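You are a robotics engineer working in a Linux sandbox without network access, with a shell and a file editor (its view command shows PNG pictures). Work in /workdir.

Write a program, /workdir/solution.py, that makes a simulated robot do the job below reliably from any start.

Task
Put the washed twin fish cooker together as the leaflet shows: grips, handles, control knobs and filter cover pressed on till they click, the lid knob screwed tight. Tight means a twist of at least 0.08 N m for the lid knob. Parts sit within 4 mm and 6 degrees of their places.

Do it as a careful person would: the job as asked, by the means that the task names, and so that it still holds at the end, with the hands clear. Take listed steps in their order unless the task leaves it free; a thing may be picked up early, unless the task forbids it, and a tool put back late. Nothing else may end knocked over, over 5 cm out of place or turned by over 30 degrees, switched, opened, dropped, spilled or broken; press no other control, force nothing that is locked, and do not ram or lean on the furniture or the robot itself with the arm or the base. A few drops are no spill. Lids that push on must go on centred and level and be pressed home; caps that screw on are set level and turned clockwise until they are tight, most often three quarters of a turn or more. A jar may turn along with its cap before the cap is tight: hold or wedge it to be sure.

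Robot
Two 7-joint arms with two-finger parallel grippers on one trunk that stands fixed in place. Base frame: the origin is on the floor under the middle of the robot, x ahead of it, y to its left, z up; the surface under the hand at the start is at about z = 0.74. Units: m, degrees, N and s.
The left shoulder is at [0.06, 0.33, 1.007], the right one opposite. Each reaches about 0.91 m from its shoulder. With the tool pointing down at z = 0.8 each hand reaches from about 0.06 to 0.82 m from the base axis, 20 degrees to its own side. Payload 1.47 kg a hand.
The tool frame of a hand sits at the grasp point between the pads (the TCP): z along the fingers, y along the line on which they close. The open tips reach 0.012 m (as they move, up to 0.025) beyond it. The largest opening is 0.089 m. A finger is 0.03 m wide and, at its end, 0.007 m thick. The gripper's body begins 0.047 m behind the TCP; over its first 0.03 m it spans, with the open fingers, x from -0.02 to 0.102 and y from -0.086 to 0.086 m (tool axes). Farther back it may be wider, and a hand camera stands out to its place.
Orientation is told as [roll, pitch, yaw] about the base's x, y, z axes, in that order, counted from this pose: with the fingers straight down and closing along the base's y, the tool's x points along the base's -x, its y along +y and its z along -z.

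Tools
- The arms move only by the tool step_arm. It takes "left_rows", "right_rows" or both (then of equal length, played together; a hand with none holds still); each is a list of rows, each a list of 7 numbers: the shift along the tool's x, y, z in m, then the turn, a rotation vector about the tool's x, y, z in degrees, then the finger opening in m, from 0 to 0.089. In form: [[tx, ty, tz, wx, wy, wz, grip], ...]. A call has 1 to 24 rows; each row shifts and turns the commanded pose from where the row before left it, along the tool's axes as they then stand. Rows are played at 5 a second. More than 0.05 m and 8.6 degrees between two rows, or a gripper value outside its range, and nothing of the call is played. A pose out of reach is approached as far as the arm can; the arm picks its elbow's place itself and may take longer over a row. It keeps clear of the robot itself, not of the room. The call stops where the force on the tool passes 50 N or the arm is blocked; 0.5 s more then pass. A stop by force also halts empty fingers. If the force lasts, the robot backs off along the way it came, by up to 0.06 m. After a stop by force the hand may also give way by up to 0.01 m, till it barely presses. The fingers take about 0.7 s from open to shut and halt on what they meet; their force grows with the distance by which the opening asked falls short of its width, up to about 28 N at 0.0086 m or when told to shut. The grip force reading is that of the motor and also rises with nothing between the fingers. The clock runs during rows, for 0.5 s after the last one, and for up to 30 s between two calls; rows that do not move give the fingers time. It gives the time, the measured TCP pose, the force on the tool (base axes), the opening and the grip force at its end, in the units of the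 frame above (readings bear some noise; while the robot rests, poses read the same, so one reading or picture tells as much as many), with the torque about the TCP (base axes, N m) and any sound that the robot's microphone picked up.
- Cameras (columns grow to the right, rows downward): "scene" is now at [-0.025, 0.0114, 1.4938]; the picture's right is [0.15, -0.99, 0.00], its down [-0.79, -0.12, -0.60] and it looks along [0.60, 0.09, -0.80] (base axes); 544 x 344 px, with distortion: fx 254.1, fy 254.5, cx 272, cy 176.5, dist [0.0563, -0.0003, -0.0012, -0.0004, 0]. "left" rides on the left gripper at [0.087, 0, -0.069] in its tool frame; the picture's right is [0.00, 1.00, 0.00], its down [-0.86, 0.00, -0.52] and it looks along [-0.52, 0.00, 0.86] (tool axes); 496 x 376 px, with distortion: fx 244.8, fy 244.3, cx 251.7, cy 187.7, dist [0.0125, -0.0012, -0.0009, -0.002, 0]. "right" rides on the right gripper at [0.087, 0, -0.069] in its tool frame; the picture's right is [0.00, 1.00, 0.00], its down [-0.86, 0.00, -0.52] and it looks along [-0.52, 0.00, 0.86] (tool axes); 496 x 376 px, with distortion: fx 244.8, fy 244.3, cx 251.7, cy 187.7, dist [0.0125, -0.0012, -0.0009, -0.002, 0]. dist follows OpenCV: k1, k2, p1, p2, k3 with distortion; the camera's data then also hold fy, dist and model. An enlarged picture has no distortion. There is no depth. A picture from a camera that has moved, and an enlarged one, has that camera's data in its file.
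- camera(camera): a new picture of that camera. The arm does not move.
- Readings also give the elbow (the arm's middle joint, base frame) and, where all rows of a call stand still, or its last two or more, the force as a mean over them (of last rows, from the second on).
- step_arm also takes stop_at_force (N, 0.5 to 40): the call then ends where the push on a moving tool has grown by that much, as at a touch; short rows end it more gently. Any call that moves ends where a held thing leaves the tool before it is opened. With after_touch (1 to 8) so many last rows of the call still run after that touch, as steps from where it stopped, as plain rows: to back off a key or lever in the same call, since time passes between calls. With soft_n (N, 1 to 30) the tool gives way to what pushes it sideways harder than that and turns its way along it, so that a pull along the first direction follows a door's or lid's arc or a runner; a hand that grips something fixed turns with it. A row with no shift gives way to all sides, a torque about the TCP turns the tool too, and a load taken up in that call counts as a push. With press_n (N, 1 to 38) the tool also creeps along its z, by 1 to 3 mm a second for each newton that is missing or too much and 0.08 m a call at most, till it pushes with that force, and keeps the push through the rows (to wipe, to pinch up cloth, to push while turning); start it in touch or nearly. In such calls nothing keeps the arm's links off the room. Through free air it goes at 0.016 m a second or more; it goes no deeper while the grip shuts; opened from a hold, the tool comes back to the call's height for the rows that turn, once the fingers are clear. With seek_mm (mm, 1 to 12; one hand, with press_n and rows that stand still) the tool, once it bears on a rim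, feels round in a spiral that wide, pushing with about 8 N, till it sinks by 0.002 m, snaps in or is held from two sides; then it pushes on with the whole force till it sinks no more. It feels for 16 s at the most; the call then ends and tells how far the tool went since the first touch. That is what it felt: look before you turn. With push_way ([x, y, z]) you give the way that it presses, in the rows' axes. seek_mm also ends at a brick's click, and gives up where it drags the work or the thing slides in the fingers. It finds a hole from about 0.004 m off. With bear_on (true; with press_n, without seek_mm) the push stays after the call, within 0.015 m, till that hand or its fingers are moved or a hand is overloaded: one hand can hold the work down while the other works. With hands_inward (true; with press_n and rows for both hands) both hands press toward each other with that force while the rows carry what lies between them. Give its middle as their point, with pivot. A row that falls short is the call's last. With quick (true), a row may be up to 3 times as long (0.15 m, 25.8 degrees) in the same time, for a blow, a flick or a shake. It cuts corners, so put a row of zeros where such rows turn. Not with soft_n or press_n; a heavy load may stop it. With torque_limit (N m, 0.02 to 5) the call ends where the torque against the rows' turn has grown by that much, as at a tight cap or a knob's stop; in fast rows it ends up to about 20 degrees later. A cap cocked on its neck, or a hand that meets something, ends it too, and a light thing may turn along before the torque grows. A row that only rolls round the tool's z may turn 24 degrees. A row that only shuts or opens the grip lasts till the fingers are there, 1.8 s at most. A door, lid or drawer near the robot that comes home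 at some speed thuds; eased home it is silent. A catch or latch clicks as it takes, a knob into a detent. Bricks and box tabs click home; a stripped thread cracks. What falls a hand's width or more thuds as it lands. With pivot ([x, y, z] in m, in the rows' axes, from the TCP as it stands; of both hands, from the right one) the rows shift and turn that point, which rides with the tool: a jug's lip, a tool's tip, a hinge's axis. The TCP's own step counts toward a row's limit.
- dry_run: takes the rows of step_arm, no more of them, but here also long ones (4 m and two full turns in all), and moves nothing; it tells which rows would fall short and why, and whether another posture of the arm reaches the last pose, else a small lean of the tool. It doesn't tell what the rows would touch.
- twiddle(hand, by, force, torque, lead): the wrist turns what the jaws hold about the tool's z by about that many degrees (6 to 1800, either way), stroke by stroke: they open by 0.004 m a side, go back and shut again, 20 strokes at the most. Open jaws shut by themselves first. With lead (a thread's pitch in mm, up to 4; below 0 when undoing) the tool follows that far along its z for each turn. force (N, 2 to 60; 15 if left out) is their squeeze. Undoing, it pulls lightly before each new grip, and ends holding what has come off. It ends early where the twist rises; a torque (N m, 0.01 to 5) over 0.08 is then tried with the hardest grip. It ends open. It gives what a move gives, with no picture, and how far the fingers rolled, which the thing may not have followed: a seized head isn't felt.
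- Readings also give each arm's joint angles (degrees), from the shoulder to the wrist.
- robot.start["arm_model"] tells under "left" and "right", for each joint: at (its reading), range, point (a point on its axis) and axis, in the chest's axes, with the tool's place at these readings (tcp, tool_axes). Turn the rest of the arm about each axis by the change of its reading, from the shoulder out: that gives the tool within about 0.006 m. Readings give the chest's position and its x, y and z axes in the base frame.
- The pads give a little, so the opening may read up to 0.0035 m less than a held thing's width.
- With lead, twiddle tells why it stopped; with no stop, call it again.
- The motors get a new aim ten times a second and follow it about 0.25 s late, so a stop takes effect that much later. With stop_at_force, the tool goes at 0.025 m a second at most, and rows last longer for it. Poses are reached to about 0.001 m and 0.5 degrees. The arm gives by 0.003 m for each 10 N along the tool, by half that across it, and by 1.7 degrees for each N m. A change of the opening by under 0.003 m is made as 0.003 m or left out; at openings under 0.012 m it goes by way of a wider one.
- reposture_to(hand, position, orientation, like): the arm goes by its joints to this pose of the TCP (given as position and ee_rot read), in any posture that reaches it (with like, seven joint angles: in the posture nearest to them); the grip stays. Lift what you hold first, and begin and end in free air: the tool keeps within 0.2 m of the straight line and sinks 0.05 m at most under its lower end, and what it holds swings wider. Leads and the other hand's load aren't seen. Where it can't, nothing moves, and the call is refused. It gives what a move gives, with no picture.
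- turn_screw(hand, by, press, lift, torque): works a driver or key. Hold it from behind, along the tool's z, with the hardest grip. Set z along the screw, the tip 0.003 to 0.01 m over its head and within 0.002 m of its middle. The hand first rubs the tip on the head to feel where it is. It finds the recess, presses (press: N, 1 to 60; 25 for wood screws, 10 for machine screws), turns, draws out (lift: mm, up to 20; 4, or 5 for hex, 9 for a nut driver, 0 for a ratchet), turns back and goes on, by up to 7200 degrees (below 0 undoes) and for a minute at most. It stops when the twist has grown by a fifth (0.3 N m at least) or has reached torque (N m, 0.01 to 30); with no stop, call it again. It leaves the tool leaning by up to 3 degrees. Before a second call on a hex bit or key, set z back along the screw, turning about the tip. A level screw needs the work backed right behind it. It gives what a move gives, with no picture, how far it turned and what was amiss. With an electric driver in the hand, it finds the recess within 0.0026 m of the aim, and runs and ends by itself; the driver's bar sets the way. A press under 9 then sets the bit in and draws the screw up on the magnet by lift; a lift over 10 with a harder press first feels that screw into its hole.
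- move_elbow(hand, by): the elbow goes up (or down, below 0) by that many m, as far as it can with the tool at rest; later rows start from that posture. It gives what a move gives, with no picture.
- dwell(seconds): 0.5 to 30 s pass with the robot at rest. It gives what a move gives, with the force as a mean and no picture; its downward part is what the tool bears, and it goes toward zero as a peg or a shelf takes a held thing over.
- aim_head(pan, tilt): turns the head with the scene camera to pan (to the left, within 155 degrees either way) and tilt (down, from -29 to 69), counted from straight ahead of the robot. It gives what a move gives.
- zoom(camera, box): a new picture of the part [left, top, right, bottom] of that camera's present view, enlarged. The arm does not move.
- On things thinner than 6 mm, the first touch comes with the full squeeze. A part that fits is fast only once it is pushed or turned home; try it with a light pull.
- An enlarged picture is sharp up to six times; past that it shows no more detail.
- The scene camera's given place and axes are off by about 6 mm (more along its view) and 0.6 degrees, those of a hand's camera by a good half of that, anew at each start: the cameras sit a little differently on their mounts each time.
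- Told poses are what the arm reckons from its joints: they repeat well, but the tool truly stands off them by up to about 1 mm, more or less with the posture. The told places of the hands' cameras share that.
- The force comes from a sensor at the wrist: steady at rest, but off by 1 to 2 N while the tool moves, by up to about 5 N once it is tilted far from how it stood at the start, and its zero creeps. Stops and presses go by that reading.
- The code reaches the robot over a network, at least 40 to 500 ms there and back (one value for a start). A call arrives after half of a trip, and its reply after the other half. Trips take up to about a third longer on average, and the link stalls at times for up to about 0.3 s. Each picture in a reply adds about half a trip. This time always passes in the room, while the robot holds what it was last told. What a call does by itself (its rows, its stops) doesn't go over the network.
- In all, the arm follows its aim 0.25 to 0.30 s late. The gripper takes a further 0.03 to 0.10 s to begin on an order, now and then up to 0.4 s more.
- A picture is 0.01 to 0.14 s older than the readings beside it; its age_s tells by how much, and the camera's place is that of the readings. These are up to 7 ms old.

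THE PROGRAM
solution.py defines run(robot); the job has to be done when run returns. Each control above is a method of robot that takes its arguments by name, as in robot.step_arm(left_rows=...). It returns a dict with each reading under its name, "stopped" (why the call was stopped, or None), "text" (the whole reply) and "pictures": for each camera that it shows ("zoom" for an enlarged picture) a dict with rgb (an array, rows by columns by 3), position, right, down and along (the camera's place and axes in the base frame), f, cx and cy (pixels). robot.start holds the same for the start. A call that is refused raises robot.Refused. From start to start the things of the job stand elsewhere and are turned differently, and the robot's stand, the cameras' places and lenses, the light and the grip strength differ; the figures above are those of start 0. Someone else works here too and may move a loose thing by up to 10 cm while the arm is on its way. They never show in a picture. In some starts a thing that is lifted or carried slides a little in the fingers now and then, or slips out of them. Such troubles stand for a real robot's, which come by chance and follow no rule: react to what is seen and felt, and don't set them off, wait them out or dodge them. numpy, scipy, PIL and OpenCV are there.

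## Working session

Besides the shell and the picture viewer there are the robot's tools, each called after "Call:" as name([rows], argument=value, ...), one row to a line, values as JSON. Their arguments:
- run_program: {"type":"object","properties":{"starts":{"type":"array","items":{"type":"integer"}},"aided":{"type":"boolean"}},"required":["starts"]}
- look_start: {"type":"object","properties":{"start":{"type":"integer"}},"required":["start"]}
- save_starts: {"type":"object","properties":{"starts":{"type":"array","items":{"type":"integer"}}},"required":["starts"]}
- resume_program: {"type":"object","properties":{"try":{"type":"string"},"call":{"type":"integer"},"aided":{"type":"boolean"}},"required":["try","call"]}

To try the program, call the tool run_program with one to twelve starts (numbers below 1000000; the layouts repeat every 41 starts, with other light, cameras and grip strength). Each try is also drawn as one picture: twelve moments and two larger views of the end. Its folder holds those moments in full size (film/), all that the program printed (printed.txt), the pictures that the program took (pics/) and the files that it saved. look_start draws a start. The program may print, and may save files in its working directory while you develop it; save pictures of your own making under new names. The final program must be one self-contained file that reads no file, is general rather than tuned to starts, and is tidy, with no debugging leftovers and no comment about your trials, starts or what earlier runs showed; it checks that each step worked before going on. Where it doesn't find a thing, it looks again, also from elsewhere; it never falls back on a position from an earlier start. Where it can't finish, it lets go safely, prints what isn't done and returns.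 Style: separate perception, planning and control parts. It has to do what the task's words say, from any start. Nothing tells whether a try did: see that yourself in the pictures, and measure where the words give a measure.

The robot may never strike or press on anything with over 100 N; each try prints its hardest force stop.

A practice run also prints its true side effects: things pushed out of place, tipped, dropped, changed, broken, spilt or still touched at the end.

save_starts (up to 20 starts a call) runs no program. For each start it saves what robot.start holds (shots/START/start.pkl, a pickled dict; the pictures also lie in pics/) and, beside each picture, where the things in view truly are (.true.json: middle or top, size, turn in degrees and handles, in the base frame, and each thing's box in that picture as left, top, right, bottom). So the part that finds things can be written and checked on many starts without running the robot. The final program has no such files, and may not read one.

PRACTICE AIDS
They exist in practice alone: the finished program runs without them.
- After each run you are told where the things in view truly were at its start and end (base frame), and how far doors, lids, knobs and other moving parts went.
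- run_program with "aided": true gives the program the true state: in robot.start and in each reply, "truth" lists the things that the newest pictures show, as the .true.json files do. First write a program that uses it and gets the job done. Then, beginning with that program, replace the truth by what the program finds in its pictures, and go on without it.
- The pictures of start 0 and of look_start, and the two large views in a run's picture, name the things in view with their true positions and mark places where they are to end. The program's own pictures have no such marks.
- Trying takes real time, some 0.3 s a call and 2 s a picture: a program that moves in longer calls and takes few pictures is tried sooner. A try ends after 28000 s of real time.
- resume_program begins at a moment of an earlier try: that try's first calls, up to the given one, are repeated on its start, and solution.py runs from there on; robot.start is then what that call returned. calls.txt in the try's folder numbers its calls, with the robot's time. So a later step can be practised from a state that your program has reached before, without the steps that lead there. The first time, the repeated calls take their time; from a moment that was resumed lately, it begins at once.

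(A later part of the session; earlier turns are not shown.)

```bash
cd /workdir; cat src/e_search.py
```

```text
class Chart:
    """Views laid onto level planes over a patch of the room and averaged, for matching outlines seen from above."""

    def __init__(self, views, low, high, cell):
        self.views, self.low, self.cell = views, np.array(low, float), cell
        self.shape = tuple(fft.next_fast_len(int(n)) for n in (np.array(high) - low) / cell)
        self.features = [self._features(view) for view in views]
        self.spectra = {}

    def _features(self, view):
        """For each pixel the doubled heading of its edge and its colour classes, times its weight, and the weight."""
        cell = self.cell * view.f / (view.eye[2] - MAT_TOP)
        image = cv2.GaussianBlur(view.smooth, (0, 0), max(0.3 * cell - 0.5, 0.1))
        slopes = np.stack([cv2.Sobel(image, -1, *order) for order in ((1, 0), (0, 1))], -1) / 8
        energy = (slopes ** 2).sum(-1)
        level = unit(view.gradient(np.indices(view.size).T[:, :, None], slopes)[..., :2]) @ (1, 1j)
        edges = (level ** 2 * energy).mean(2) / (energy.mean(2) + max(0.7, 4 * np.median(energy)))
        weight = np.zeros(view.size[::-1], np.float32)
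        weight[3:-3, 3:-3] = 1
        for boxes, place in view.blockers:
            for pixels, depths in zip(*view.project(apply(place, corners(boxes)))):
                if depths.min() > 0.01:
                    cv2.fillConvexPoly(weight, cv2.convexHull(pixels.astype(np.int32)), 0)
        rays = unit(np.dstack([np.indices(view.size).T - view.centre, np.full_like(weight, view.f)]))
        weight = cv2.erode(weight, np.ones((7, 7))) * np.maximum(-rays @ view.pose[2, :3], 0) ** 3
        layers = np.dstack([2.5 * edges.real, 2.5 * edges.imag, colour_classes(view.rgb, view.white), np.ones_like(weight)])
        return cv2.GaussianBlur((layers * weight[..., None]).astype(np.float32), (0, 0), 0.8 * cell)

    def level(self, z):
        """The mean features on the plane at that height: edges first, then the colour classes."""
        total = 0
        for view, features in zip(self.views, self.features):
            to_room = np.array([[0, self.cell, self.low[0]], [self.cell, 0, self.low[1]], [0, 0, z]])
            to_room[:, 2] -= view.eye
            warp = view.pinhole @ view.pose[:3, :3].T @ to_room
            total = total + cv2.warpPerspective(features, warp, self.shape[::-1], flags=cv2.INTER_LINEAR | cv2.WARP_INVERSE_MAP)
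        mean = total[..., :-1] / (total[..., -1:] + 0.1)
        return [mean[..., 0] + 1j * mean[..., 1], *mean[..., 2:].transpose(2, 0, 1)]

    def matches(self, kind, rest, floor):
        """Matches (score, pose) for a kind of thing that lies in a given way at a given height, the best first."""
        points, weights, layers = template(kind.shape, rest)
        heights = MAT_TOP + np.round((points[:, 2] + floor - MAT_TOP) / (8 * MM)) * 8 * MM
        radius = np.linalg.norm(points[:, :2], axis=1).max()
        span = kind.yaws or (0, kind.period if abs(rest[2, 2]) > 0.99 else 360)
        yaws = np.arange(*span, min(np.degrees(1.7 * self.cell / radius), 12))
        best, best_yaw = np.full(self.shape, -np.inf), np.zeros(self.shape)
        for yaw in yaws:
            spin = np.exp(1j * np.radians(yaw))
            cells = points[:, :2] @ (1, 1j) * spin / self.cell
            cells = np.round([cells.real, cells.imag]).astype(int) % np.array(self.shape)[:, None]
            spectrum = 0
            for z, layer in set(zip(heights, layers)):
                chosen = (heights == z) & (layers == layer)
                stamp = np.zeros(self.shape, np.complex64)
                np.add.at(stamp, tuple(cells[:, chosen]), weights[chosen] * (1 if layer else spin ** 2))
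                if (z, layer) not in self.spectra:
                    self.spectra[z, layer] = fft.fft2(self.level(z)[layer])
                spectrum = spectrum + self.spectra[z, layer] * fft.fft2(stamp).conj()
            score = fft.ifft2(spectrum).real
            best_yaw[score > best], best = yaw, np.maximum(best, score)
        peaks = np.argwhere(best == cv2.dilate(best, np.ones((7, 7))))
        peaks = peaks[np.argsort(-best[tuple(peaks.T)])[:60]]
        return [(best[tuple(peak)], flat(*(self.low + peak * self.cell), floor, best_yaw[tuple(peak)]) @ rest) for peak in peaks]


def resting(kind, roll, pitch=0):
    """The pose of a thing that lies turned about its x and y axes, with its lowest point at height 0."""
    rotation = tumbled(roll, pitch)
    return pose(-UP * (corners(kind.shape.boxes) @ rotation[2]).min(), rotation)


def template(shape, rest):
    """The edge points and spots that show from above, their weights and their layers in a chart."""
    points, weights = [], []
    for eye in itertools.product((-0.08, 0.08), (-0.08, 0.08), (0.6,)):
        rows, local = showing_edges(shape, apply(inverse(rest), eye))[:2]
        points.append(apply(rest, local))
        weights.append(-((rows[:, 3:6] @ rest[:2, :3].T @ (1, 1j)) ** 2))
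    points, weights = np.vstack(points), np.concatenate(weights)
    bands = np.round(points[:, 2] / 0.015).astype(int)
    keep = np.bincount(bands - bands.min(), np.abs(weights))[bands - bands.min()] > 0.015 * np.abs(weights).sum()
    points, weights = points[keep], weights[keep] / np.abs(weights[keep]).sum()
    spots = np.full(len(shape.spots), 0.5 / max(len(shape.spots), 1))
    return (np.vstack([points, apply(rest, shape.spots)]), np.r_[weights, spots],
            np.r_[np.zeros(len(points), int), 1 + shape.colours])


def best_views(thing, views, count):
    """The views that show the thing largest, one for each place of a camera."""
    def size(view):
        return view.shows(thing.corners).mean() * view.f / np.linalg.norm(thing.middle - view.eye)
    chosen = []
    for view in sorted(views, key=size, reverse=True):
        if len(chosen) < count and size(view) > 0 and all(np.linalg.norm(view.eye - v.eye) > 0.01 for v in chosen):
            chosen.append(view)
    return chosen


def turn_to_pointer(knob, views, things):
    """Turns a knob's pose to the line on its top."""
    angles = np.arange(0, 360, 2)
    sines, cosines = np.sin(np.radians(angles)), np.cos(np.radians(angles))
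    local = np.array([np.c_[r * sines, -r * cosines, np.full(len(angles), 17.2)] for r in range(5, 12)])
    points, total = apply(knob.pose, local * MM), np.zeros(len(angles))
    for view in views:
        colours = view.sample(view.smooth, view.project(points)[0])
        sides = [np.roll(colours, steps, 1) - colours for steps in (-11, 11)]
        ridge = np.sqrt(np.maximum(sides[0] * sides[1], 0)).mean(2)
        shown = view.shows(points.reshape(-1, 3), [thing for thing in things if thing is not knob])
        total += np.median(ridge * shown.reshape(ridge.shape), 0)
    total = sum(np.roll(total, steps) for steps in range(-3, 4))
    line = Thing(POINTER, knob.pose @ flat(0, 0, 0, angles[total.argmax()]))
    fit({line: doubt(1, 0.1, 0.1, 12)}, views, [], (1.5, 1, 1, 0.7))
    knob.pose = knob.pose @ flat(0, 0, 0, yaw_of(inverse(knob.pose) @ line.pose))


def mark_evidence(mark, views, things):
    """Above 0 if the views show the mark, below 0 if they should and don't, 0 if none of them faces it."""
    fit({mark: doubt(0.7, 0.7, 1, 2)}, views, things, (2, 1.5, 1))
    face, total = mark.pose[:3, :3] @ mark.kind.shape.rows[0, 9:12], 0.0
    for view in views:
        edges = Edges(mark, view, things)
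        if len(edges.local) > 3:
            facing = ramp(face @ unit(view.eye - mark.pose[:3, 3]), 0.15, 0.6)
            total += facing * (edges.measure(MM)[3] - 0.3).sum() / len(mark.kind.shape.rows)
    return total


def stability(space, thing, place):
    """1 if a thing can lie in that place, less if it leans with nothing to prop it, 0 if it floats or is sunk."""
    level = thing.kind.at_rest(place)
    level = thing.grounded(level, thing.lowest(place))
    room, room_if_level = space.clearance([place, level], thing.boxes, 0.01)
    propped = gap(place, level)[1] < 2 or room_if_level < room - MM
    return (-9 * MM < room < 5 * MM) * (1 if propped else 0.55)


class Scene:
    """What is known about the room: the parts, and the fixtures that are to be left alone."""

    SHOWS, LIKELY, SURE = 0.22, 0.3, 0.45

    def __init__(self):
        self.parts, self.fixtures = [], []

    def all(self, kind):
        return [thing for thing in self.parts + self.fixtures if thing.kind is kind]

    def space(self, without=None):
        return Space([(thing.boxes, thing.pose) for thing in self.parts + self.fixtures if not thing.borne_by([without])])

    def on_table(self, points, margin=0.0):
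        table = self.all(TABLE)[0]
        return (np.abs(apply(inverse(table.pose), points)[..., :2]) < table.boxes[0, 1, :2] - margin).all(-1)

    def mat_depths(self, points):
        """How far inside the rim of a mat the points lie. Off the mats that is negative."""
        depths = [(mat.boxes[0, 1, :2] - np.abs(apply(inverse(mat.pose), points)[..., :2])).min(-1)
                  for mat in self.all(WIDE_MAT) + self.all(NARROW_MAT)]
        return np.max(depths + [np.full(points.shape[:-1], -1.0)], 0)

    def vacant(self, thing):
        """Whether a thing that seems to be seen is over the table, and not where another is known to be."""
        peers = self.all(thing.kind) if thing.kind.fixed else self.parts
        bodies = [(other.hull if other.kind is thing.kind else other.boxes, other.pose)
                  for other in peers + self.all(LEAFLET) + self.all(STAND)]
        core = np.linspace((*thing.middle[:2], thing.bottom + 2 * MM), thing.middle, 4)
        return self.on_table(thing.middle) and not (bodies and Space(bodies).distance(core).min() < 0)

    def score(self, thing, support, views):
        """How well a thing matches the views. None can reach into the table."""
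        possible = thing.kind.fixed or ramp(thing.bottom, TABLE_TOP - 0.012, TABLE_TOP - 0.005)
        return possible * support * (0.3 + 0.7 * colour_match(thing, views, self.parts))

    def sight(self, kind, chart, views):
        """The best match for a kind of thing that isn't known yet, and its score."""
        best, size = (None, 0.0), np.ptp(kind.shape.boxes[..., :2])
        for angle, floor in itertools.product(kind.rests, kind.floors):
            guesses = (Thing(kind, place) for _, place in chart.matches(kind, resting(kind, angle), floor))
            for thing in itertools.islice(filter(self.vacant, guesses), 4 if size > 0.1 else 8):
                close = best_views(thing, views, 4)
                if kind.fixed:
                    support = fit({thing: doubt(15, 0.3, 0.05, 3)}, close, self.parts, (14, 12, 9, 6, 4, 3))
                else:
                    support = fit({thing: doubt(6, 6, np.degrees(0.008 / size), 8)}, close, self.parts, (8, *WIDE[:-1]))
                score = self.score(thing, support[thing], close)
                if score > best[1] and self.vacant(thing):
                    best = thing, score
        return best

    def find(self, kinds, views, low, high, cell):
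        """Looks in the views for those things of the kinds that aren't known yet."""
        chart = Chart([view for view in views if view.whole], low, high, cell)
        for kind in kinds:
            for _ in range(kind.count - len(self.all(kind))):
                thing, score = self.sight(kind, chart, views)
                if score > (0.1 if kind.fixed else self.LIKELY):
                    (self.fixtures if kind.fixed else self.parts).append(thing)
                    if kind.stand:
                        self.fixtures.append(Thing(kind.stand, thing.pose))
                        self.fixtures[-1].attach(thing)

    def trace(self, kind, chart, views):
        """Like sight, for a thing that has fallen: it may lie on any face, or lean, on whatever stands there."""
        space, best = self.space(), (None, 0.0)
        tops = space.tops(chart.low + np.indices(chart.shape).T[::3, ::3] * chart.cell, 0, TABLE_TOP + 0.2)
        levels = np.unique(np.round((tops[(tops > TABLE_TOP - MM) & (tops < TABLE_TOP + 0.2)] - TABLE_TOP) / (8 * MM)))
        for attitude in [(angle, 0) for angle in kind.rests] + list(kind.tumbles):
            matches = [match for level in levels
                       for match in chart.matches(kind, resting(kind, *attitude), TABLE_TOP + level * 8 * MM)[:20]]
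            places = np.array([place for _, place in sorted(matches, key=lambda match: -match[0])])
            guesses = []
            for place in places[np.abs(space.clearance(places, kind.shape.boxes, 0.02) - 2 * MM) < 9 * MM]:
                if len(guesses) < 6 and not any(alike(place, guess.pose, 6 * MM, 20) for guess in guesses):
                    guesses += filter(self.vacant, [Thing(kind, place)])
            for thing in guesses:
                score = self.measure_fallen(thing, best_views(thing, views, 4))
                if score > best[1]:
                    best = thing, score
        return best

    def measure_fallen(self, thing, views):
        """Refines the pose of a thing that may lean any way. Returns how well it matches the views."""
        space, free = self.space(thing), doubt(5, 5, 10, 8)
        share = fit({thing: free}, views, self.parts, WIDE)[thing]
        if share > self.SHOWS / 2:
            level = thing.kind.at_rest(thing.pose)
            guesses = [(place, doubt(3, 4, 0.1, 4), WIDE, 0) for place in (level, *beside(level, 3 * MM))]
            guesses += [(place, free, WIDE, 0.1) for place in leaning(thing.pose)] + [(thing.pose, free, NARROW, 0)]
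            share = fit_best(thing, guesses, views, self.parts, functools.partial(stability, space, thing))
            share = self.orient(thing, views, share)
        borne = stability(space, thing, thing.pose) > 0
        return borne * self.score(thing, share, views) * (1 - showing_through(thing, views, self.parts))

    def tell_twins(self, thing, views):
        """Of the poses in which a fallen thing has the same outline, takes the one that fits where its mark shows."""
        places, others = thing.kind.look_alikes(thing.pose), [part for part in self.parts if part is not thing]
        if len(places) > 1:
            scores = [mark_evidence(Thing(thing.kind.mark, place), views, others) + 0.02 * place[2, 2] for place in places]
            if max(scores) > scores[0] + 0.08:
                thing.pose = places[np.argmax(scores)]
                self.measure_fallen(thing, views)

    def let_fall(self, thing):
        """Supposes a thing that is no longer held to lie on what is below it."""
        top = self.space(thing).tops(thing.middle[None], 0, thing.bottom)[0]
        thing.pose = thing.kind.at_rest(thing.pose)
        thing.pose = raised(thing.pose, min(max(top, TABLE_TOP) - thing.bottom, 0))

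    def lies(self, thing):
        """The ways in which a thing may lie where it is, on a mat, off it or on its rim: (pose, doubt, handicap)."""
        level, middle = thing.kind.at_rest(thing.pose), thing.middle
        points = apply(level, corners(thing.boxes).reshape(-1, 3))
        depths = self.mat_depths(points[points[:, 2] < points[:, 2].min() + 4 * MM])
        result = [(thing.grounded(level, MAT_TOP), doubt(4, 0.2, 0.1, 6), 0.3 * (depths.max() < -5 * MM)),
                  (thing.grounded(level, TABLE_TOP), doubt(4, 0.2, 0.1, 6), 0.3 * (depths.max() > 5 * MM))]
        if depths.max() > -5 * MM and self.mat_depths(middle) < 5 * MM:
            inward = self.mat_depths(middle + MM * np.eye(3)) - self.mat_depths(middle)
            lean = min(np.degrees(np.arctan2(MAT_TOP - TABLE_TOP, -depths.min())), 30)
            result += [(thing.grounded(place, TABLE_TOP), doubt(4, 0.7, 0.4 * lean, 6), 0.06)
                       for place in (thing.pose, about(middle, turn(np.cross(inward, UP), lean)) @ level)]
        return result

    def measure(self, thing, views, reaches=WIDE):
        """Refines the pose of a loose thing. Returns how well it matches the views."""
        if thing.bottom > MAT_TOP + 0.015:
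            fit({thing: doubt(2, 0.5, 1, 3)}, views, self.parts, NARROW)
        else:
            free = doubt(4, 3, np.degrees(0.005 / np.ptp(thing.boxes[..., :2])), 6)
            fit({thing: free}, views, self.parts, reaches)
            guesses = [(place, its_doubt, reaches, handicap) for place, its_doubt, handicap in self.lies(thing)]
            guesses.append((thing.pose, free, NARROW, 0.35))
            fit_best(thing, guesses, views, self.parts, lambda place: max(stability(self.space(thing), thing, place), 0.5))
        sliding = doubt(3, 0.1, 0.1, 2)
        guesses = [(place, sliding, NARROW, 0.02) for place in beside(thing.pose)]
        share = fit_best(thing, guesses + [(thing.pose, sliding, NARROW, 0)], views, self.parts)
        return self.score(thing, self.orient(thing, views, share), views)

    def orient(self, thing, views, share):
        """Turns a knob that shows its pointer the right way round. Returns the share of its edges that is then found."""
        if thing.kind.pointer and thing.pose[2, 2] > 0.5:
            turn_to_pointer(thing, views, self.parts)
            return fit({thing: doubt(1, 0.2, 0.1, 0.1)}, views, self.parts, NARROW)[thing]
        return share

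    def calibrate(self, views):
        """Fits the cameras of the views, which are known to see their fingers right, along with the parts."""
        for reaches in (WIDE, NARROW):
            doubts = {view.camera: doubt_at_pads(view.camera.pose, np.eye(4), WIDEST, (0.4, 0.4, 0.4), (0.4, 0.4, 0.4))
                      for view in views}
            for part in self.parts:
                self.measure(part, best_views(part, views, 4), reaches)
                if alike(part.pose, part.kind.at_rest(part.pose), MM, 0.5):
                    doubts[part] = doubt(4, 0.3, 0.1, 3)
            fit(doubts, views, self.parts, reaches)

    def find_table(self, views):
        """Lays the table along the far and the right border of the wood, if enough of that shows. Walls stand there."""
        chart, size = Chart(views, (0, -1), (1.4, 1.4), 6 * MM), np.ptp(TABLE.shape.boxes[0], axis=0)
        wood = chart.level(TABLE_TOP)[1 + WOOD] > 0.35
        xs, ys = (chart.low[i] + chart.cell * np.flatnonzero(wood.sum(1 - i) > 12) for i in (0, 1))
        if len(xs) * chart.cell < 0.85 * size[0] or len(ys) * chart.cell < 0.7 * size[1]:
            return False
        table = Thing(TABLE, flat(xs.max() - size[0] / 2, ys.min() + size[1] / 2, TABLE_TOP - size[2]))
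        self.fixtures += [table, Thing(WALL, table.pose), Thing(UNSEEN, table.pose)]
        for fixture in self.fixtures[-2:]:
            fixture.attach(table)
        fit({table: doubt(10, 0.3, 0.05, 1)}, views, [], (14, 12, 9, 6, 4, 3))
        return True

    def survey_table(self, views):
        """Measures the table, and with it the walls, from near by."""
        table = self.all(TABLE)[0]
        places = [table.pose, *beside(table.pose, 0.01), *beside(table.pose, 0.025, 8)]
        fit_best(table, [(place, doubt(25, 0.3, 0.05, 2), (20, 14, 10, 7, 5, 4, 3), 0) for place in places], views, self.parts)

    def refind(self, thing, views, radius, fallen=False):
        """Measures a thing, and looks around it in case that it has been moved. Returns how well it matches."""
        measure, search = (self.measure_fallen, self.trace) if fallen else (self.measure, self.sight)
        score, everything = measure(thing, best_views(thing, views, 4) if fallen else views), self.parts
        riders = [part for part in self.parts if part.borne_by([thing])]
        size = np.ptp(thing.boxes[..., :2])
        chart = Chart([view for view in views if view.whole], thing.middle[:2] - radius - size,
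                      thing.middle[:2] + radius + size, 3 * MM if size + radius > 0.2 else 2 * MM)
        self.parts = [part for part in everything if part not in riders]
        rival, rival_score = search(merged(thing, riders) if len(riders) > 1 else thing.kind, chart, views)
        self.parts = everything
        if rival_score >= self.LIKELY:
            before = thing.pose
            twin = max(thing.kind.look_alikes(rival.pose), key=lambda place: place[:3, 2] @ before[:3, 2])
            unlike = max(ramp(gap(twin, before)[0], 0.01, 0.03), fallen * ramp(abs(tilt_of(twin) - tilt_of(before)), 15, 45))
            if rival_score >= score + 0.1 * unlike:
                thing.pose = thing.kind.turned_like(twin, before)
                rival_score = rival_score if fallen else measure(thing, views)
                thing.pose, score = (thing.pose, rival_score) if rival_score >= score else (before, score)
        if fallen:
            self.tell_twins(thing, best_views(thing, views, 4))
        return score

    def gauge(self, thing, views, pushed=True):
        """Refines the pose of the cooker or of a part in it, which may have been pushed. Tells whether it shows."""
        before, height = thing.pose, (thing.base.pose @ thing.seat)[2, 3] if thing.base else TABLE_TOP
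        place, play = flat(*before[:2, 3], height, yaw_of(before)), (0.1, 0.03)
        guesses = [(place, doubt(1, *play, 0.4), NARROW, 0)]
        if pushed:
            guesses += [(guess, doubt(4, *play, 2), WIDE, 0.08 if guess is place else 0.15) for guess in (place, *beside(place))]
        shows = bool(views) and fit_best(thing, guesses, views, self.parts) > self.SHOWS
        if not shows:
            thing.pose = before
        elif thing.kind.pointer:
            turn_to_pointer(thing, views, self.parts)
        return shows

    def sits(self, thing, views, drop):
        """Whether a gauged part shows in its seat, and isn't caught on the way that it had to drop."""
        guesses = [(thing.pose, doubt(1, 0.1, 0.1, 0.4), NARROW, 0)]
        if drop:
            caught = [raised(thing.pose, drop), *leaning(raised(thing.pose, drop / 2), np.degrees(drop / 0.05))]
            guesses += [(place, doubt(3, 1, 3, 4), WIDE, 0.25) for place in caught]
        shows = fit_best(thing, guesses, views, self.parts) > self.SHOWS
        return shows and alike(thing.offset, thing.seat, 8 * MM, 8) and (thing.offset - thing.seat)[2, 3] < 3 * MM

    def gauge_load(self, hand, views):
        """Checks whether what a hand holds has slid down or turned between the pads. Returns its share found."""
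        load, gripped = hand.load, hand.pose @ hand.gripped
        pads = apply(hand.pose, (0, 0, tip_reach(hand.width) - 0.008))

        def plausible(place):
            slide = apply(place @ inverse(gripped), pads) - pads
            return slide[2] < 1.2 * MM and np.linalg.norm(slide[:2]) < 2.5 * MM

        firm = doubt_at_pads(load.pose, hand.pose, hand.width, (0.1, 0.1, 0.1), (0.1, 0.1, 0.1))
        loose = doubt_at_pads(load.pose, hand.pose, hand.width, (1, 0.5, 2), (1, 4, 1))
        guesses = [(gripped, firm, NARROW, 0), (load.pose, firm, NARROW, 0.1)]
        guesses += [(raised(gripped, -slide * MM), loose, WIDE, 0.2) for slide in (0, 4, 8)]
        share = fit_best(load, guesses, views, self.parts, plausible)
        if load.kind.pointer and load.pose[2, 2] > 0.5:
            turn_to_pointer(load, views[-1:], self.parts)
        return share
```

```bash
cd /workdir; cat tmp/hs.py; cat tmp/tr.py; cd tmp; python hs.py 037 | cut -c1-260; grep -n "guard" ../runs/037_start130/trace.txt | tail -20 | cut -c1-200
```

```text
"""housing moves, setbacks, and final believed errors"""
import sys,re,pickle,glob; from rp import *
SH='cup gr1 gr2 pot heat red whi guard b1 b2 h1 h2 lid grea char knob cover'.split()
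for d in sorted(glob.glob(f'/workdir/runs/{sys.argv[1]}_*')):
    out=[]; step=-1; last=''
    for l in open(d+'/trace.txt'):
        if 'STEP' in l: step=int(l.split()[3])
        m=re.search(r'gauge housing \S+ \((.*?)\)\[(.*?)\]',l)
        if m:
            v=np.array(m[1].split(),float); w=float(m[2].split()[2])
            if np.linalg.norm(v)>2 or abs(w)>0.8: out.append(f'{step}@{l.split()[0]}:H{np.linalg.norm(v):.0f}/{w:.0f}')
        if 'SETBACK' in l:
            t=l.split('SETBACK ')[1].strip(); t='DROP' if 'left the tool' in t else t[:60]
            if t!=last or t=='DROP': out.append(f'{step}@{l.split()[0]}:{t}')
            last=t
        if 'Error' in l: out.append(l.strip()[:80])
    R=Run(d.split('/')[-1]); sn=R.state('end'); S=R.scene(sn); al=S.parts+S.fixtures; M=[al[i] for i in sn['mounted']]
    e=[(gap(t.pose,t.due),SH[i]) for i,t in enumerate(M)]; tr=final=None
    import fin; fe=fin.final(R)
    w=lambda k:max(e,key=lambda x:x[0][k]) if e else ((0,0),'')
    s=f"n={len(M)} believed {w(0)[1]} {w(0)[0][0]/MM:.1f}mm {w(1)[1]} {w(1)[0][1]:.1f}d"
    if fe:
        fe={k:v for k,v in fe.items() if k<len(M)}
    if fe:
        a=max(fe,key=lambda k:np.linalg.norm(fe[k][:3])); b=max(fe,key=lambda k:max(abs(fe[k][3]),fe[k][4])); s=f"n={len(M)} true {SH[a]} {np.linalg.norm(fe[a][:3]):.1f}mm {SH[b]} {max(abs(fe[b][3]),fe[b][4]):.0f}d"
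    print(d.split('start')[-1],s,'|',' '.join(out),flush=True)
"""tr.py RUN a b [pattern]: compact trace"""
import sys,re; sys.path.insert(0,'/workdir'); import dev
a,b=int(sys.argv[2]),int(sys.argv[3]); pat=sys.argv[4] if len(sys.argv)>4 else ''
for l in open(dev.folder(sys.argv[1])+'/trace.txt'):
    m=re.match(r'\s*(\d+)\s+(\d+) (.*)',l)
    if not m:
        if b>5000: print(l.rstrip()[:160])
        continue
    n=int(m[1]); t=re.sub(r"'hardest press[^']*',? ?",'',m[3])
    if t.endswith('[]') and 'press' not in t and 'twiddle' not in t: continue
    if not a<=n<=b or not re.search(pat,t) or (not pat and ('sight' in t or "'press_n': 1}" in t and 'heard' not in t)): continue
    t=re.sub(r'stopped in row \d+ \(\w+ hand\): ','',t); t=re.sub(r'the force on the tool changed.*?("|$)','TOUCH',t).replace('the left tool went since the first touch','went').replace('step_arm','')
    t=re.sub(r'-0\.0\b','0',t); t=re.sub(r'(?<![\d.])0\.0\b','0',t); t=re.sub(r'-0(?![.\d])','0',t); t=re.sub(r'(?<!\d)0\.(\d)',r'.\1',t); t=re.sub(r' +',' ',t)
    print(n,t[:170])
123 n=17 believed pot 2.0mm red 1.2d | 13@522:DROP
124 n=17 believed char 1.9mm grea 1.5d | 7@281:no hand can take the guard where it lies 13@563:DROP 16@796:DROP
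125 n=17 believed h1 1.2mm red 4.3d | 3@147:the pot met something on its way in 9@406:DROP
126 n=3 believed cup 1.8mm gr2 0.2d | 3@167:DROP 3@197:no hand can take the pot where it lies
127 n=17 believed guard 7.3mm guard 1.9d | 3@175:H5/2
128 n=17 believed guard 3.6mm red 1.9d | 
129 n=17 believed guard 5.2mm guard 1.6d | 
130 n=17 believed guard 8.7mm grea 3.1d | 
131 n=17 believed guard 6.8mm whi 1.8d | 
132 n=17 believed guard 3.4mm red 1.4d | 7@277:DROP 8@362:DROP
133 n=17 believed b1 1.5mm red 0.9d | 
134 n=17 believed grea 1.6mm red 2.2d | 4@199:DROP 6@299:DROP
203: 325   570 STEP 7 guard real 979s
205: 333   586   measure guard 0.73 (503 -295 748)y102t0 (-0.7 0.2 0.1)[-0.1 0.1 -0.0] 
206: 333   586   sight guard 0.74 (504 -295 747)y102t0 0.9s
207: 333   586   measure guard 0.73 (503 -295 748)y102t0 (-0.1 0.0 0.7)[-0.0 0.0 -0.0] 
213: 355   633   measure guard 0.79 (300 201 740)y-90t0 (0.2 -0.2 0.1)[0.1 0.0 -0.0] 
214: 355   633   sight guard 0.55 (300 201 738)y90t1 1.9s
223: 373   665   gauge guard 0.79 (-0.1 0.3 -0.0)[-0.0 -0.0 0.1] due (-0.3 -0.1 -0.0)[0.0 -0.0 0.1]
237: 398   709   gauge guard 0.77 (-0.2 0.1 0.0)[0.1 -0.1 0.0] due (-0.4 -0.3 -0.0)[0.0 -0.0 0.2]
252: 422   754   gauge guard 0.66 (0.1 -0.0 0.0)[0.0 -0.0 -0.1] due (-0.4 -0.2 0.0)[0.0 -0.0 0.1]
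259: 439   778   gauge guard 0.69 (0.0 -0.1 -0.0)[-0.0 -0.0 -0.0] due (-0.4 -0.2 -0.0)[0.0 -0.0 0.1]
281: 480   843   gauge guard 0.67 (-0.1 -0.1 -0.0)[0.0 0.0 -0.0] due (-0.3 -0.3 -0.0)[0.0 -0.0 0.1]
288: 501   871   gauge guard 0.62 (-0.1 -0.2 -0.0)[0.0 0.0 -0.0] due (-0.1 -0.4 -0.0)[0.0 -0.0 0.0]
311: 544   938   gauge guard 0.62 (0.3 0.2 -0.0)[0.0 -0.0 -0.0] due (-0.3 -0.1 -0.0)[0.0 -0.0 0.0]
318: 561   963   gauge guard 0.62 (-1.6 -0.1 0.0)[-0.0 0.0 -0.4] due (-0.1 -1.7 0.0)[0.0 -0.0 -0.4]
334: 588  1015   gauge guard 0.28 (-0.2 -0.0 -0.0)[-0.0 -0.0 -0.0] due (-0.2 -1.9 -0.0)[0.0 -0.0 -0.4]
361: 638  1096   gauge guard 0.19 (0.0 0.0 0.0)[-0.0 -0.0 -0.0] due (-0.2 -1.9 -0.0)[0.0 -0.0 -0.4]
389: 688  1180   gauge guard 0.22 (-0.0 -0.0 -0.0)[0.0 -0.0 -0.0] due (-0.2 -1.9 -0.0)[0.0 -0.0 -0.4]
427: 763  1420   gauge guard 0.28 (-0.2 -0.0 0.0)[0.0 0.0 -0.0] due (-0.2 -2.2 -0.0)[0.0 0.0 -0.4]
485: 849  1549   gauge guard 0.30 (-0.6 4.2 -0.0)[-0.0 -0.0 -0.2] due (-4.4 -2.7 -0.0)[0.0 -0.0 -0.6]
493: 867  1576   gauge guard 0.25 (0.1 4.0 0.0)[0.0 0.0 0.1] due (-8.4 -2.5 -0.0)[0.0 -0.0 -0.5]
```

```bash
cd /workdir; cat devhooks.py; cat build.py
```

```text
import sys,time,pickle,traceback; sys.path.insert(0,'/workdir')
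import dev
KINDS={k.name:k for k in PARTS+[TABLE,WIDE_MAT,NARROW_MAT,LEAFLET,WALL,UNSEEN,STAND]}
TN={'housing':'fish cooker housing','pot':'enamel oil pot','heater':'heater unit','guard':'element guard','basket':'small fry basket','lid':'fish cooker lid','red knob':'red heat knob','white knob':'white timer knob','handle':'basket handle'}
class D: rec=None; crew=None; fitter=None; log=None; looks=None; truth=[]; t0=time.time()
def T(*a):
    D.log.write(f"{D.rec._n-1:4d} {D.crew.link.readings.get('clock',0) if D.crew else 0:5.0f} "+' '.join(str(x) for x in a)+'\n'); D.log.flush()
def mmv(v,d=1): return '('+' '.join(f'{x/MM:.{d}f}' for x in v)+')'
def ps(p): return f"{mmv(p[:3,3],0)}y{yaw_of(p):.0f}t{tilt_of(p):.0f}"
def dv(a,b,frame=None):
    d=difference(a,b); R=np.eye(3) if frame is None else frame[:3,:3].T
    return mmv(R@d[:3])+'['+' '.join(f'{x:.1f}' for x in np.degrees(R@d[3:]))+']'
def terr(th):
    c=[t for t in D.truth if t['name']==TN.get(th.kind.name,th.kind.name)]
    if not c: return ''
    b=th.boxes; m=apply(th.pose,(b[:,0].min(0)+b[:,1].max(0))/2)
    t=min(c,key=lambda t:np.linalg.norm(m-t['centre']))
    return f"ERR{mmv(m-t['centre'],0)}y{wrapped(yaw_of(th.pose)-t['yaw'],max(th.kind.period,1)):.0f}t{tilt_of(th.pose):.0f}/{t['tilt']}"
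def snap():
    c=D.crew; al=c.scene.parts+c.scene.fixtures
    return dict(things=[(t.kind.name,t.pose,al.index(t.base) if isinstance(t.base,Thing) else None,t.seat) for t in al],n=len(c.scene.parts),
        mounts=[h.camera.pose for h in (c.left,c.right)],told=D.told,open=[h.opening for h in (c.left,c.right)],mounted=[al.index(t) for t in D.fitter.mounted] if D.fitter else [],clicked=[al.index(t) for t in D.fitter.clicked_on] if D.fitter else [])
def keep(tag,views): pickle.dump((tag,D.rec._n-1,[(getattr(v,'n',0),getattr(v,'side','scene'),getattr(v,'width',0)) for v in views],snap()),D.looks); D.looks.flush()
def hook(cls,name):
    def deco(f):
        old=getattr(cls,name); setattr(cls,name,lambda self,*a,**k:f(old,self,*a,**k))
    return deco
@hook(Link,'picture')
def _(old,self,*a):
    p=old(self,*a); t=D.rec.last.get('truth') or []; D.truth=t.get('things',[]) if isinstance(t,dict) else t; return p
@hook(Link,'call')
def _(old,self,tool,**k):
    if len(D.setbacks)>int(OPTS.get('cap',9)) or time.time()-D.t0>int(OPTS.get('secs',3000)): raise KeyError('dev cap')
    r=old(self,tool,**k)
    ex=[l[:150] for l in r['text'].split('\n') if not l.startswith(('left_','right_','chest','head','clock','stops so','left joints','right joints','hardest press'))]
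    h=D.crew.right if 'right_rows' in k or k.get('hand')=='right' else D.crew.left
    o={a:b for a,b in k.items() if a in('press_n','seek_mm','by')}
    if ex or o: T('   >',tool,o or '',mmv(h.pose[:3,3]),'F',h.read('wrist_force').tolist(),'w',round(h.width/MM,1),ex)
    return r
@hook(Hand,'look')
def _(old,self,*a):
    v=old(self,*a); v.n=D.rec._n-1; v.side=self.side; v.width=self.width; return v
@hook(Scene,'measure')
def _(old,self,thing,views,*a):
    b=thing.pose; s=old(self,thing,views,*a); T('  measure',thing.kind.name,f'{s:.2f}',ps(thing.pose),dv(thing.pose,b),terr(thing)); keep('measure '+thing.kind.name,views); return s
@hook(Scene,'sight')
def _(old,self,kind,*a,**k):
    t=time.time(); r=old(self,kind,*a,**k); T('  sight',kind.name,f'{r[1]:.2f}',r[0] and ps(r[0].pose),f'{time.time()-t:.1f}s'); return r
@hook(Scene,'refind')
def _(old,self,thing,views,radius,fallen=False):
    t=time.time()
    if fallen: keep(f'prehunt {radius} '+thing.kind.name,views)
    r=old(self,thing,views,radius,fallen)
    if fallen: T('  HUNT',radius,thing.kind.name,f'{r:.2f}',ps(thing.pose),terr(thing),f'{time.time()-t:.0f}s'); keep('hunt '+thing.kind.name,views)
    return r
@hook(Scene,'sits')
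def _(old,self,t,*a):
    b=t.pose; r=old(self,t,*a); T('  sits',r,f'{D.share:.2f}',dv(t.pose,b)); return r
@hook(Router,'skimming')
def _(old,self,j,a,b):
    t=time.time(); r=old(self,j,a,b)
    if np.linalg.norm((a-b)[:2,3])>0.06: T('  skim',r and f"len {np.linalg.norm(np.diff(r[1].tools[:,:2,3],axis=0),axis=1).sum():.2f}/{np.linalg.norm((a-b)[:2,3]):.2f}",f'{time.time()-t:.1f}s')
    return r
_fb=fit_best
def fit_best(*a):
    D.share=_fb(*a); return D.share
@hook(Fitter,'shift')
def _(old,self,part,thing,*a):
    T(' SHIFT',part.kind.name,'by',thing.kind.name,dv(thing.pose,thing.due)); return old(self,part,thing,*a)
@hook(Scene,'survey_table')
def _(old,self,views):
    old(self,views); T(' table',f'{D.share:.2f}',ps(self.all(TABLE)[0].pose))
@hook(Scene,'gauge')
def _(old,self,t,views,*a):
    b=t.pose; s=old(self,t,views,*a); par=t.base if isinstance(t.base,Thing) else self.all(HOUSING)[0]
    T('  near' if a else '  gauge',f"{t.kind.name} {D.share:.2f} {dv(t.pose,b)}{terr(t)}",*(['due',dv(t.pose,t.due,par.pose)] if t.seat is not None else [])); keep('gauge '+t.kind.name,views); return s
@hook(Scene,'gauge_load')
def _(old,self,hand,views):
    t=hand.load; b=t.pose; r=old(self,hand,views); T('  load',f'{r:.2f}',dv(t.pose,b,hand.pose),terr(t)); keep('load '+t.kind.name,views); return r
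@hook(Planner,'transfer')
def _(old,self,thing,*a):
    t=time.time(); p=old(self,thing,*a); u=thing.pose@p.grasp.hold
    T(' plan',p.hand.side,'FINAL' if p.final else 'pass' if p.taken_by else 'stage','hold',ps(p.grasp.hold),'tilt',round(180-tilt_of(u)),f'open {p.opening/MM:.0f}/{p.grasp.width/MM:.0f}','to',ps(p.place),f'{time.time()-t:.1f}s'); return p
@hook(Fitter,'lower')
def _(old,self,hand,thing,step,base,*a):
    r=old(self,hand,thing,step,base,*a); T('  landed',r,dv(thing.pose,base.pose@thing.seat,base.pose)); return r
@hook(Hand,'hold')
def _(old,self,thing):
    old(self,thing)
    if thing: T('  gripped',f'{self.width/MM:.1f}',self.read('finger_force'),self.read('wrist_force').tolist())
@hook(Lookout,'calibrate')
def _(old,self,views):
    old(self,views)
    for h,t in zip(self.crew.planner.hands,D.told): T(' mount',h.side,dv(h.camera.pose,t))
@hook(Fitter,'mount')
def _(old,self,step):
    k=len(self.mounted); D.fitter=self
    if k>=int(OPTS.get('upto',99)): raise KeyError('dev stop')
    T('STEP',k,step.part.name,f'real {time.time()-D.t0:.0f}s'); pickle.dump(snap(),open(f'state_{k}.pkl','wb')); old(self,step)
def _init(self,*a):
    Exception.__init__(self,*a); T('SETBACK',str(a[0])[:200]); D.setbacks.append(f'{len(D.fitter.mounted) if D.fitter else -1}:{str(a[0])[:50]}')
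Setback.__init__=_init
@hook(Crew,'__init__')
def _(old,self,robot):
    if 'resume' in OPTS:
        now=robot.start; robot.start=dev.calls(OPTS.get('origin',OPTS['resume']))[0][2]
    old(self,robot); D.crew=self; D.told=[h.camera.pose for h in (self.left,self.right)]
    if 'resume' in OPTS:
        s=pickle.load(open(dev.folder(OPTS['resume'])+f"/state_{OPTS['step']}.pkl",'rb')); D.state=s
        self.link.readings=now if 'left_position' in now else robot.dwell(seconds=0.5)
        al=[Thing(KINDS[n],p) for n,p,b,st in s['things']]
        for t,(n,p,b,st) in zip(al,s['things']): t.seat=st; t.attach(None if b is None else al[b])
        self.scene.parts,self.scene.fixtures=al[:s['n']],al[s['n']:]; D.mounted=[al[i] for i in s['mounted']]; D.clicked=[al[i] for i in s['clicked']]
        for h,m,o in zip((self.left,self.right),s['mounts'],s['open']): h.camera.pose=m; h.opening=o
if 'resume' in OPTS:
    Lookout.survey=lambda self:None
    @hook(Fitter,'__init__')
    def _(old,self,*a): old(self,*a); self.mounted=D.mounted; self.clicked_on=D.clicked
    @hook(Fitter,'mount')
    def _(old,self,step):
        if [s is step for s in STEPS].index(True)>=int(OPTS['step']): old(self,step)
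def exp_flip(robot):
    crew=Crew(robot); lookout=Lookout(crew); F=Fitter(crew,lookout); D.fitter=F; lookout.survey(); S=crew.scene; P=crew.planner
    pickle.dump(snap(),open('state_0.pkl','wb'))
    n=int(os.getcwd().split('start')[-1]) if 'start' in os.getcwd() else int(abs(robot.start['left_position'][0])*1e4)
    groups=[(RED_KNOB,GRIP,COVER),(WHITE_KNOB,HANDLE,CUP),(COVER,HANDLE,GRIP)]
    def seat_of(step): return (S.all(HOUSING)[0].pose if step.base is HOUSING else seat_of([s for s in STEPS if s.part is step.base][0]))@pose(np.array(step.seat)*MM)
    def flip(t): t.pose=t.pose@about(t.hull.mean(1)[0],turn((0,1,0),180))
    for kind in groups[n%3]:
        t=min(S.all(kind),key=lambda t:np.linalg.norm(t.middle-crew.left.arm.shoulder)); step=[s for s in STEPS if s.part is kind][0]; seat=seat_of(step)
        T('STEP',0,kind.name)
        try:
            lookout.look_round(t,.03); 
            if t.pose[2,2]<0: flip(t)
            for really_up in (True,False):
                flip(t)
                def check(hand,thing):
                    if really_up: flip(thing)
                    V=[hand.look(),hand.look(thing.corners)]; S.refind(thing,V,.12) if really_up else S.measure(thing,V)
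                    if really_up: flip(thing)
                lookout.check_on=check
                for _ in range(4):
                    plan=P.transfer(t,step,seat,True)
                    if not F.take(plan,t): continue
                    passed=plan.taken_by
                    if passed: plan=F.pass_on(plan,t,step,seat)
                    F.put_down(plan,t)
                    if passed: break
                T('FLIPPED',kind.name,really_up); b=t.pose; lookout.look_round(t,.03)
                if t.pose[2,2]<0: flip(t)
        except Setback:
            F.recover()
    for h in P.hands: crew.park(h)
import os
_run=globals()['exp_'+OPTS['exp']] if 'exp' in OPTS else run
def run(robot):
    D.rec=dev.Recorder(robot); D.log=open('trace.txt','w'); D.looks=open('looks.pkl','wb'); D.setbacks=[]; D.t0=time.time(); D.crew=D.fitter=None
    try: _run(D.rec)
    except Exception: T(traceback.format_exc()); print(traceback.format_exc()[-100:])
    T('END',f'real {time.time()-D.t0:.0f}s'); print(f'real {time.time()-D.t0:.0f}s',D.setbacks[:8])
    pickle.dump(snap(),open('state_end.pkl','wb'))
@hook(Scene,'tell_twins')
def _(old,self,t,views):
    b=t.pose; old(self,t,views)
    if t.kind.mark: T('  twins',len(views),ps(b),'->',ps(t.pose),terr(t)); keep('twins '+t.kind.name,views)
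"""python3 build.py [dev [key=value ...] | final]"""
import sys, dev
src=dev.source()
if len(sys.argv)>1 and sys.argv[1]=='dev':
    opts=dict(a.split('=') for a in sys.argv[2:])
    src+=f"\n\nOPTS={opts!r}\n"+open('/workdir/devhooks.py').read()
open('/workdir/solution.py','w').write(src)
compile(src,'solution.py','exec'); print(len(src.split('\n')),'lines')
```

```bash
cd /workdir/tmp; ls ../runs | sed 's/_start.*//' | uniq -c | tail -12; for r in 031 032 033 034 035 036; do python hs.py $r 2>&1 | cut -c1-110; done; cat /tmp/bash_jobs.1000/0feb5b882dda/stdout
```

```text
      1 023
      2 024
      1 025
      1 026
      2 027
     10 028
     10 029
     12 030
     12 031
      1 032
      6 033
     12 037
44 n=17 true cover 345.7mm cover 89d | 5@245:DROP
46 n=17 true guard 2.4mm pot 1d | 4@174:DROP 5@239:DROP 5@292:the fingers missed the red knob 12@588:DROP
48 n=15 true b1 1.9mm gr2 1d | 15@701:nothing bears the lid knob 15@840:the right hand has no safe route 15@90
49 n=13 true cup 2.4mm whi 3d | 5@179:DROP 13@476:no hand can take the grease filter where it lies 13@797:the 
50 n=17 true h2 2.2mm pot 2d | 
51 n=17 true cover 292.9mm cover 25d | 
52 n=17 true pot 4.0mm whi 2d | 7@290:the guard met something on its way in 7@294:the guard met something on i
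53 n=17 true gr1 2.8mm gr1 1d | 
55 n=15 true b1 2.7mm cup 1d | 8@300:DROP 15@604:the right hand has no safe route
56 n=17 true b1 2.8mm grea 2d | 7@247:DROP
59 n=14 true h2 3.9mm red 4d | 3@160:the pot met something on its way in 3@231:H2/-1 12@501:DROP 14@645:DROP 1
60 n=15 true red 2.7mm whi 1d | 14@653:DROP 15@732:the lid knob has slipped 15@800:the lid knob can't be found
Traceback (most recent call last):
  File "/workdir/tmp/hs.py", line 6, in <module>
    for l in open(d+'/trace.txt'):
             ~~~~^^^^^^^^^^^^^^^^
FileNotFoundError: [Errno 2] No such file or directory: '/workdir/runs/032_start41/trace.txt'
82 n=0 believed  0.0mm  0.0d | 0@84:the fingers missed the white knob
84 n=0 believed  0.0mm  0.0d | -1@0:the left hand has no safe route
86 n=0 believed  0.0mm  0.0d | 
87 n=0 believed  0.0mm  0.0d | 0@90:there is no room to stand the red knob AttributeError: 'NoneType' object h
90 n=0 believed  0.0mm  0.0d | 0@91:there is no room to stand the red knob AttributeError: 'NoneType' object h
91 n=0 believed  0.0mm  0.0d | 0@90:there is no room to stand the white knob AttributeError: 'NoneType' object
['ls+l', 'l']
```

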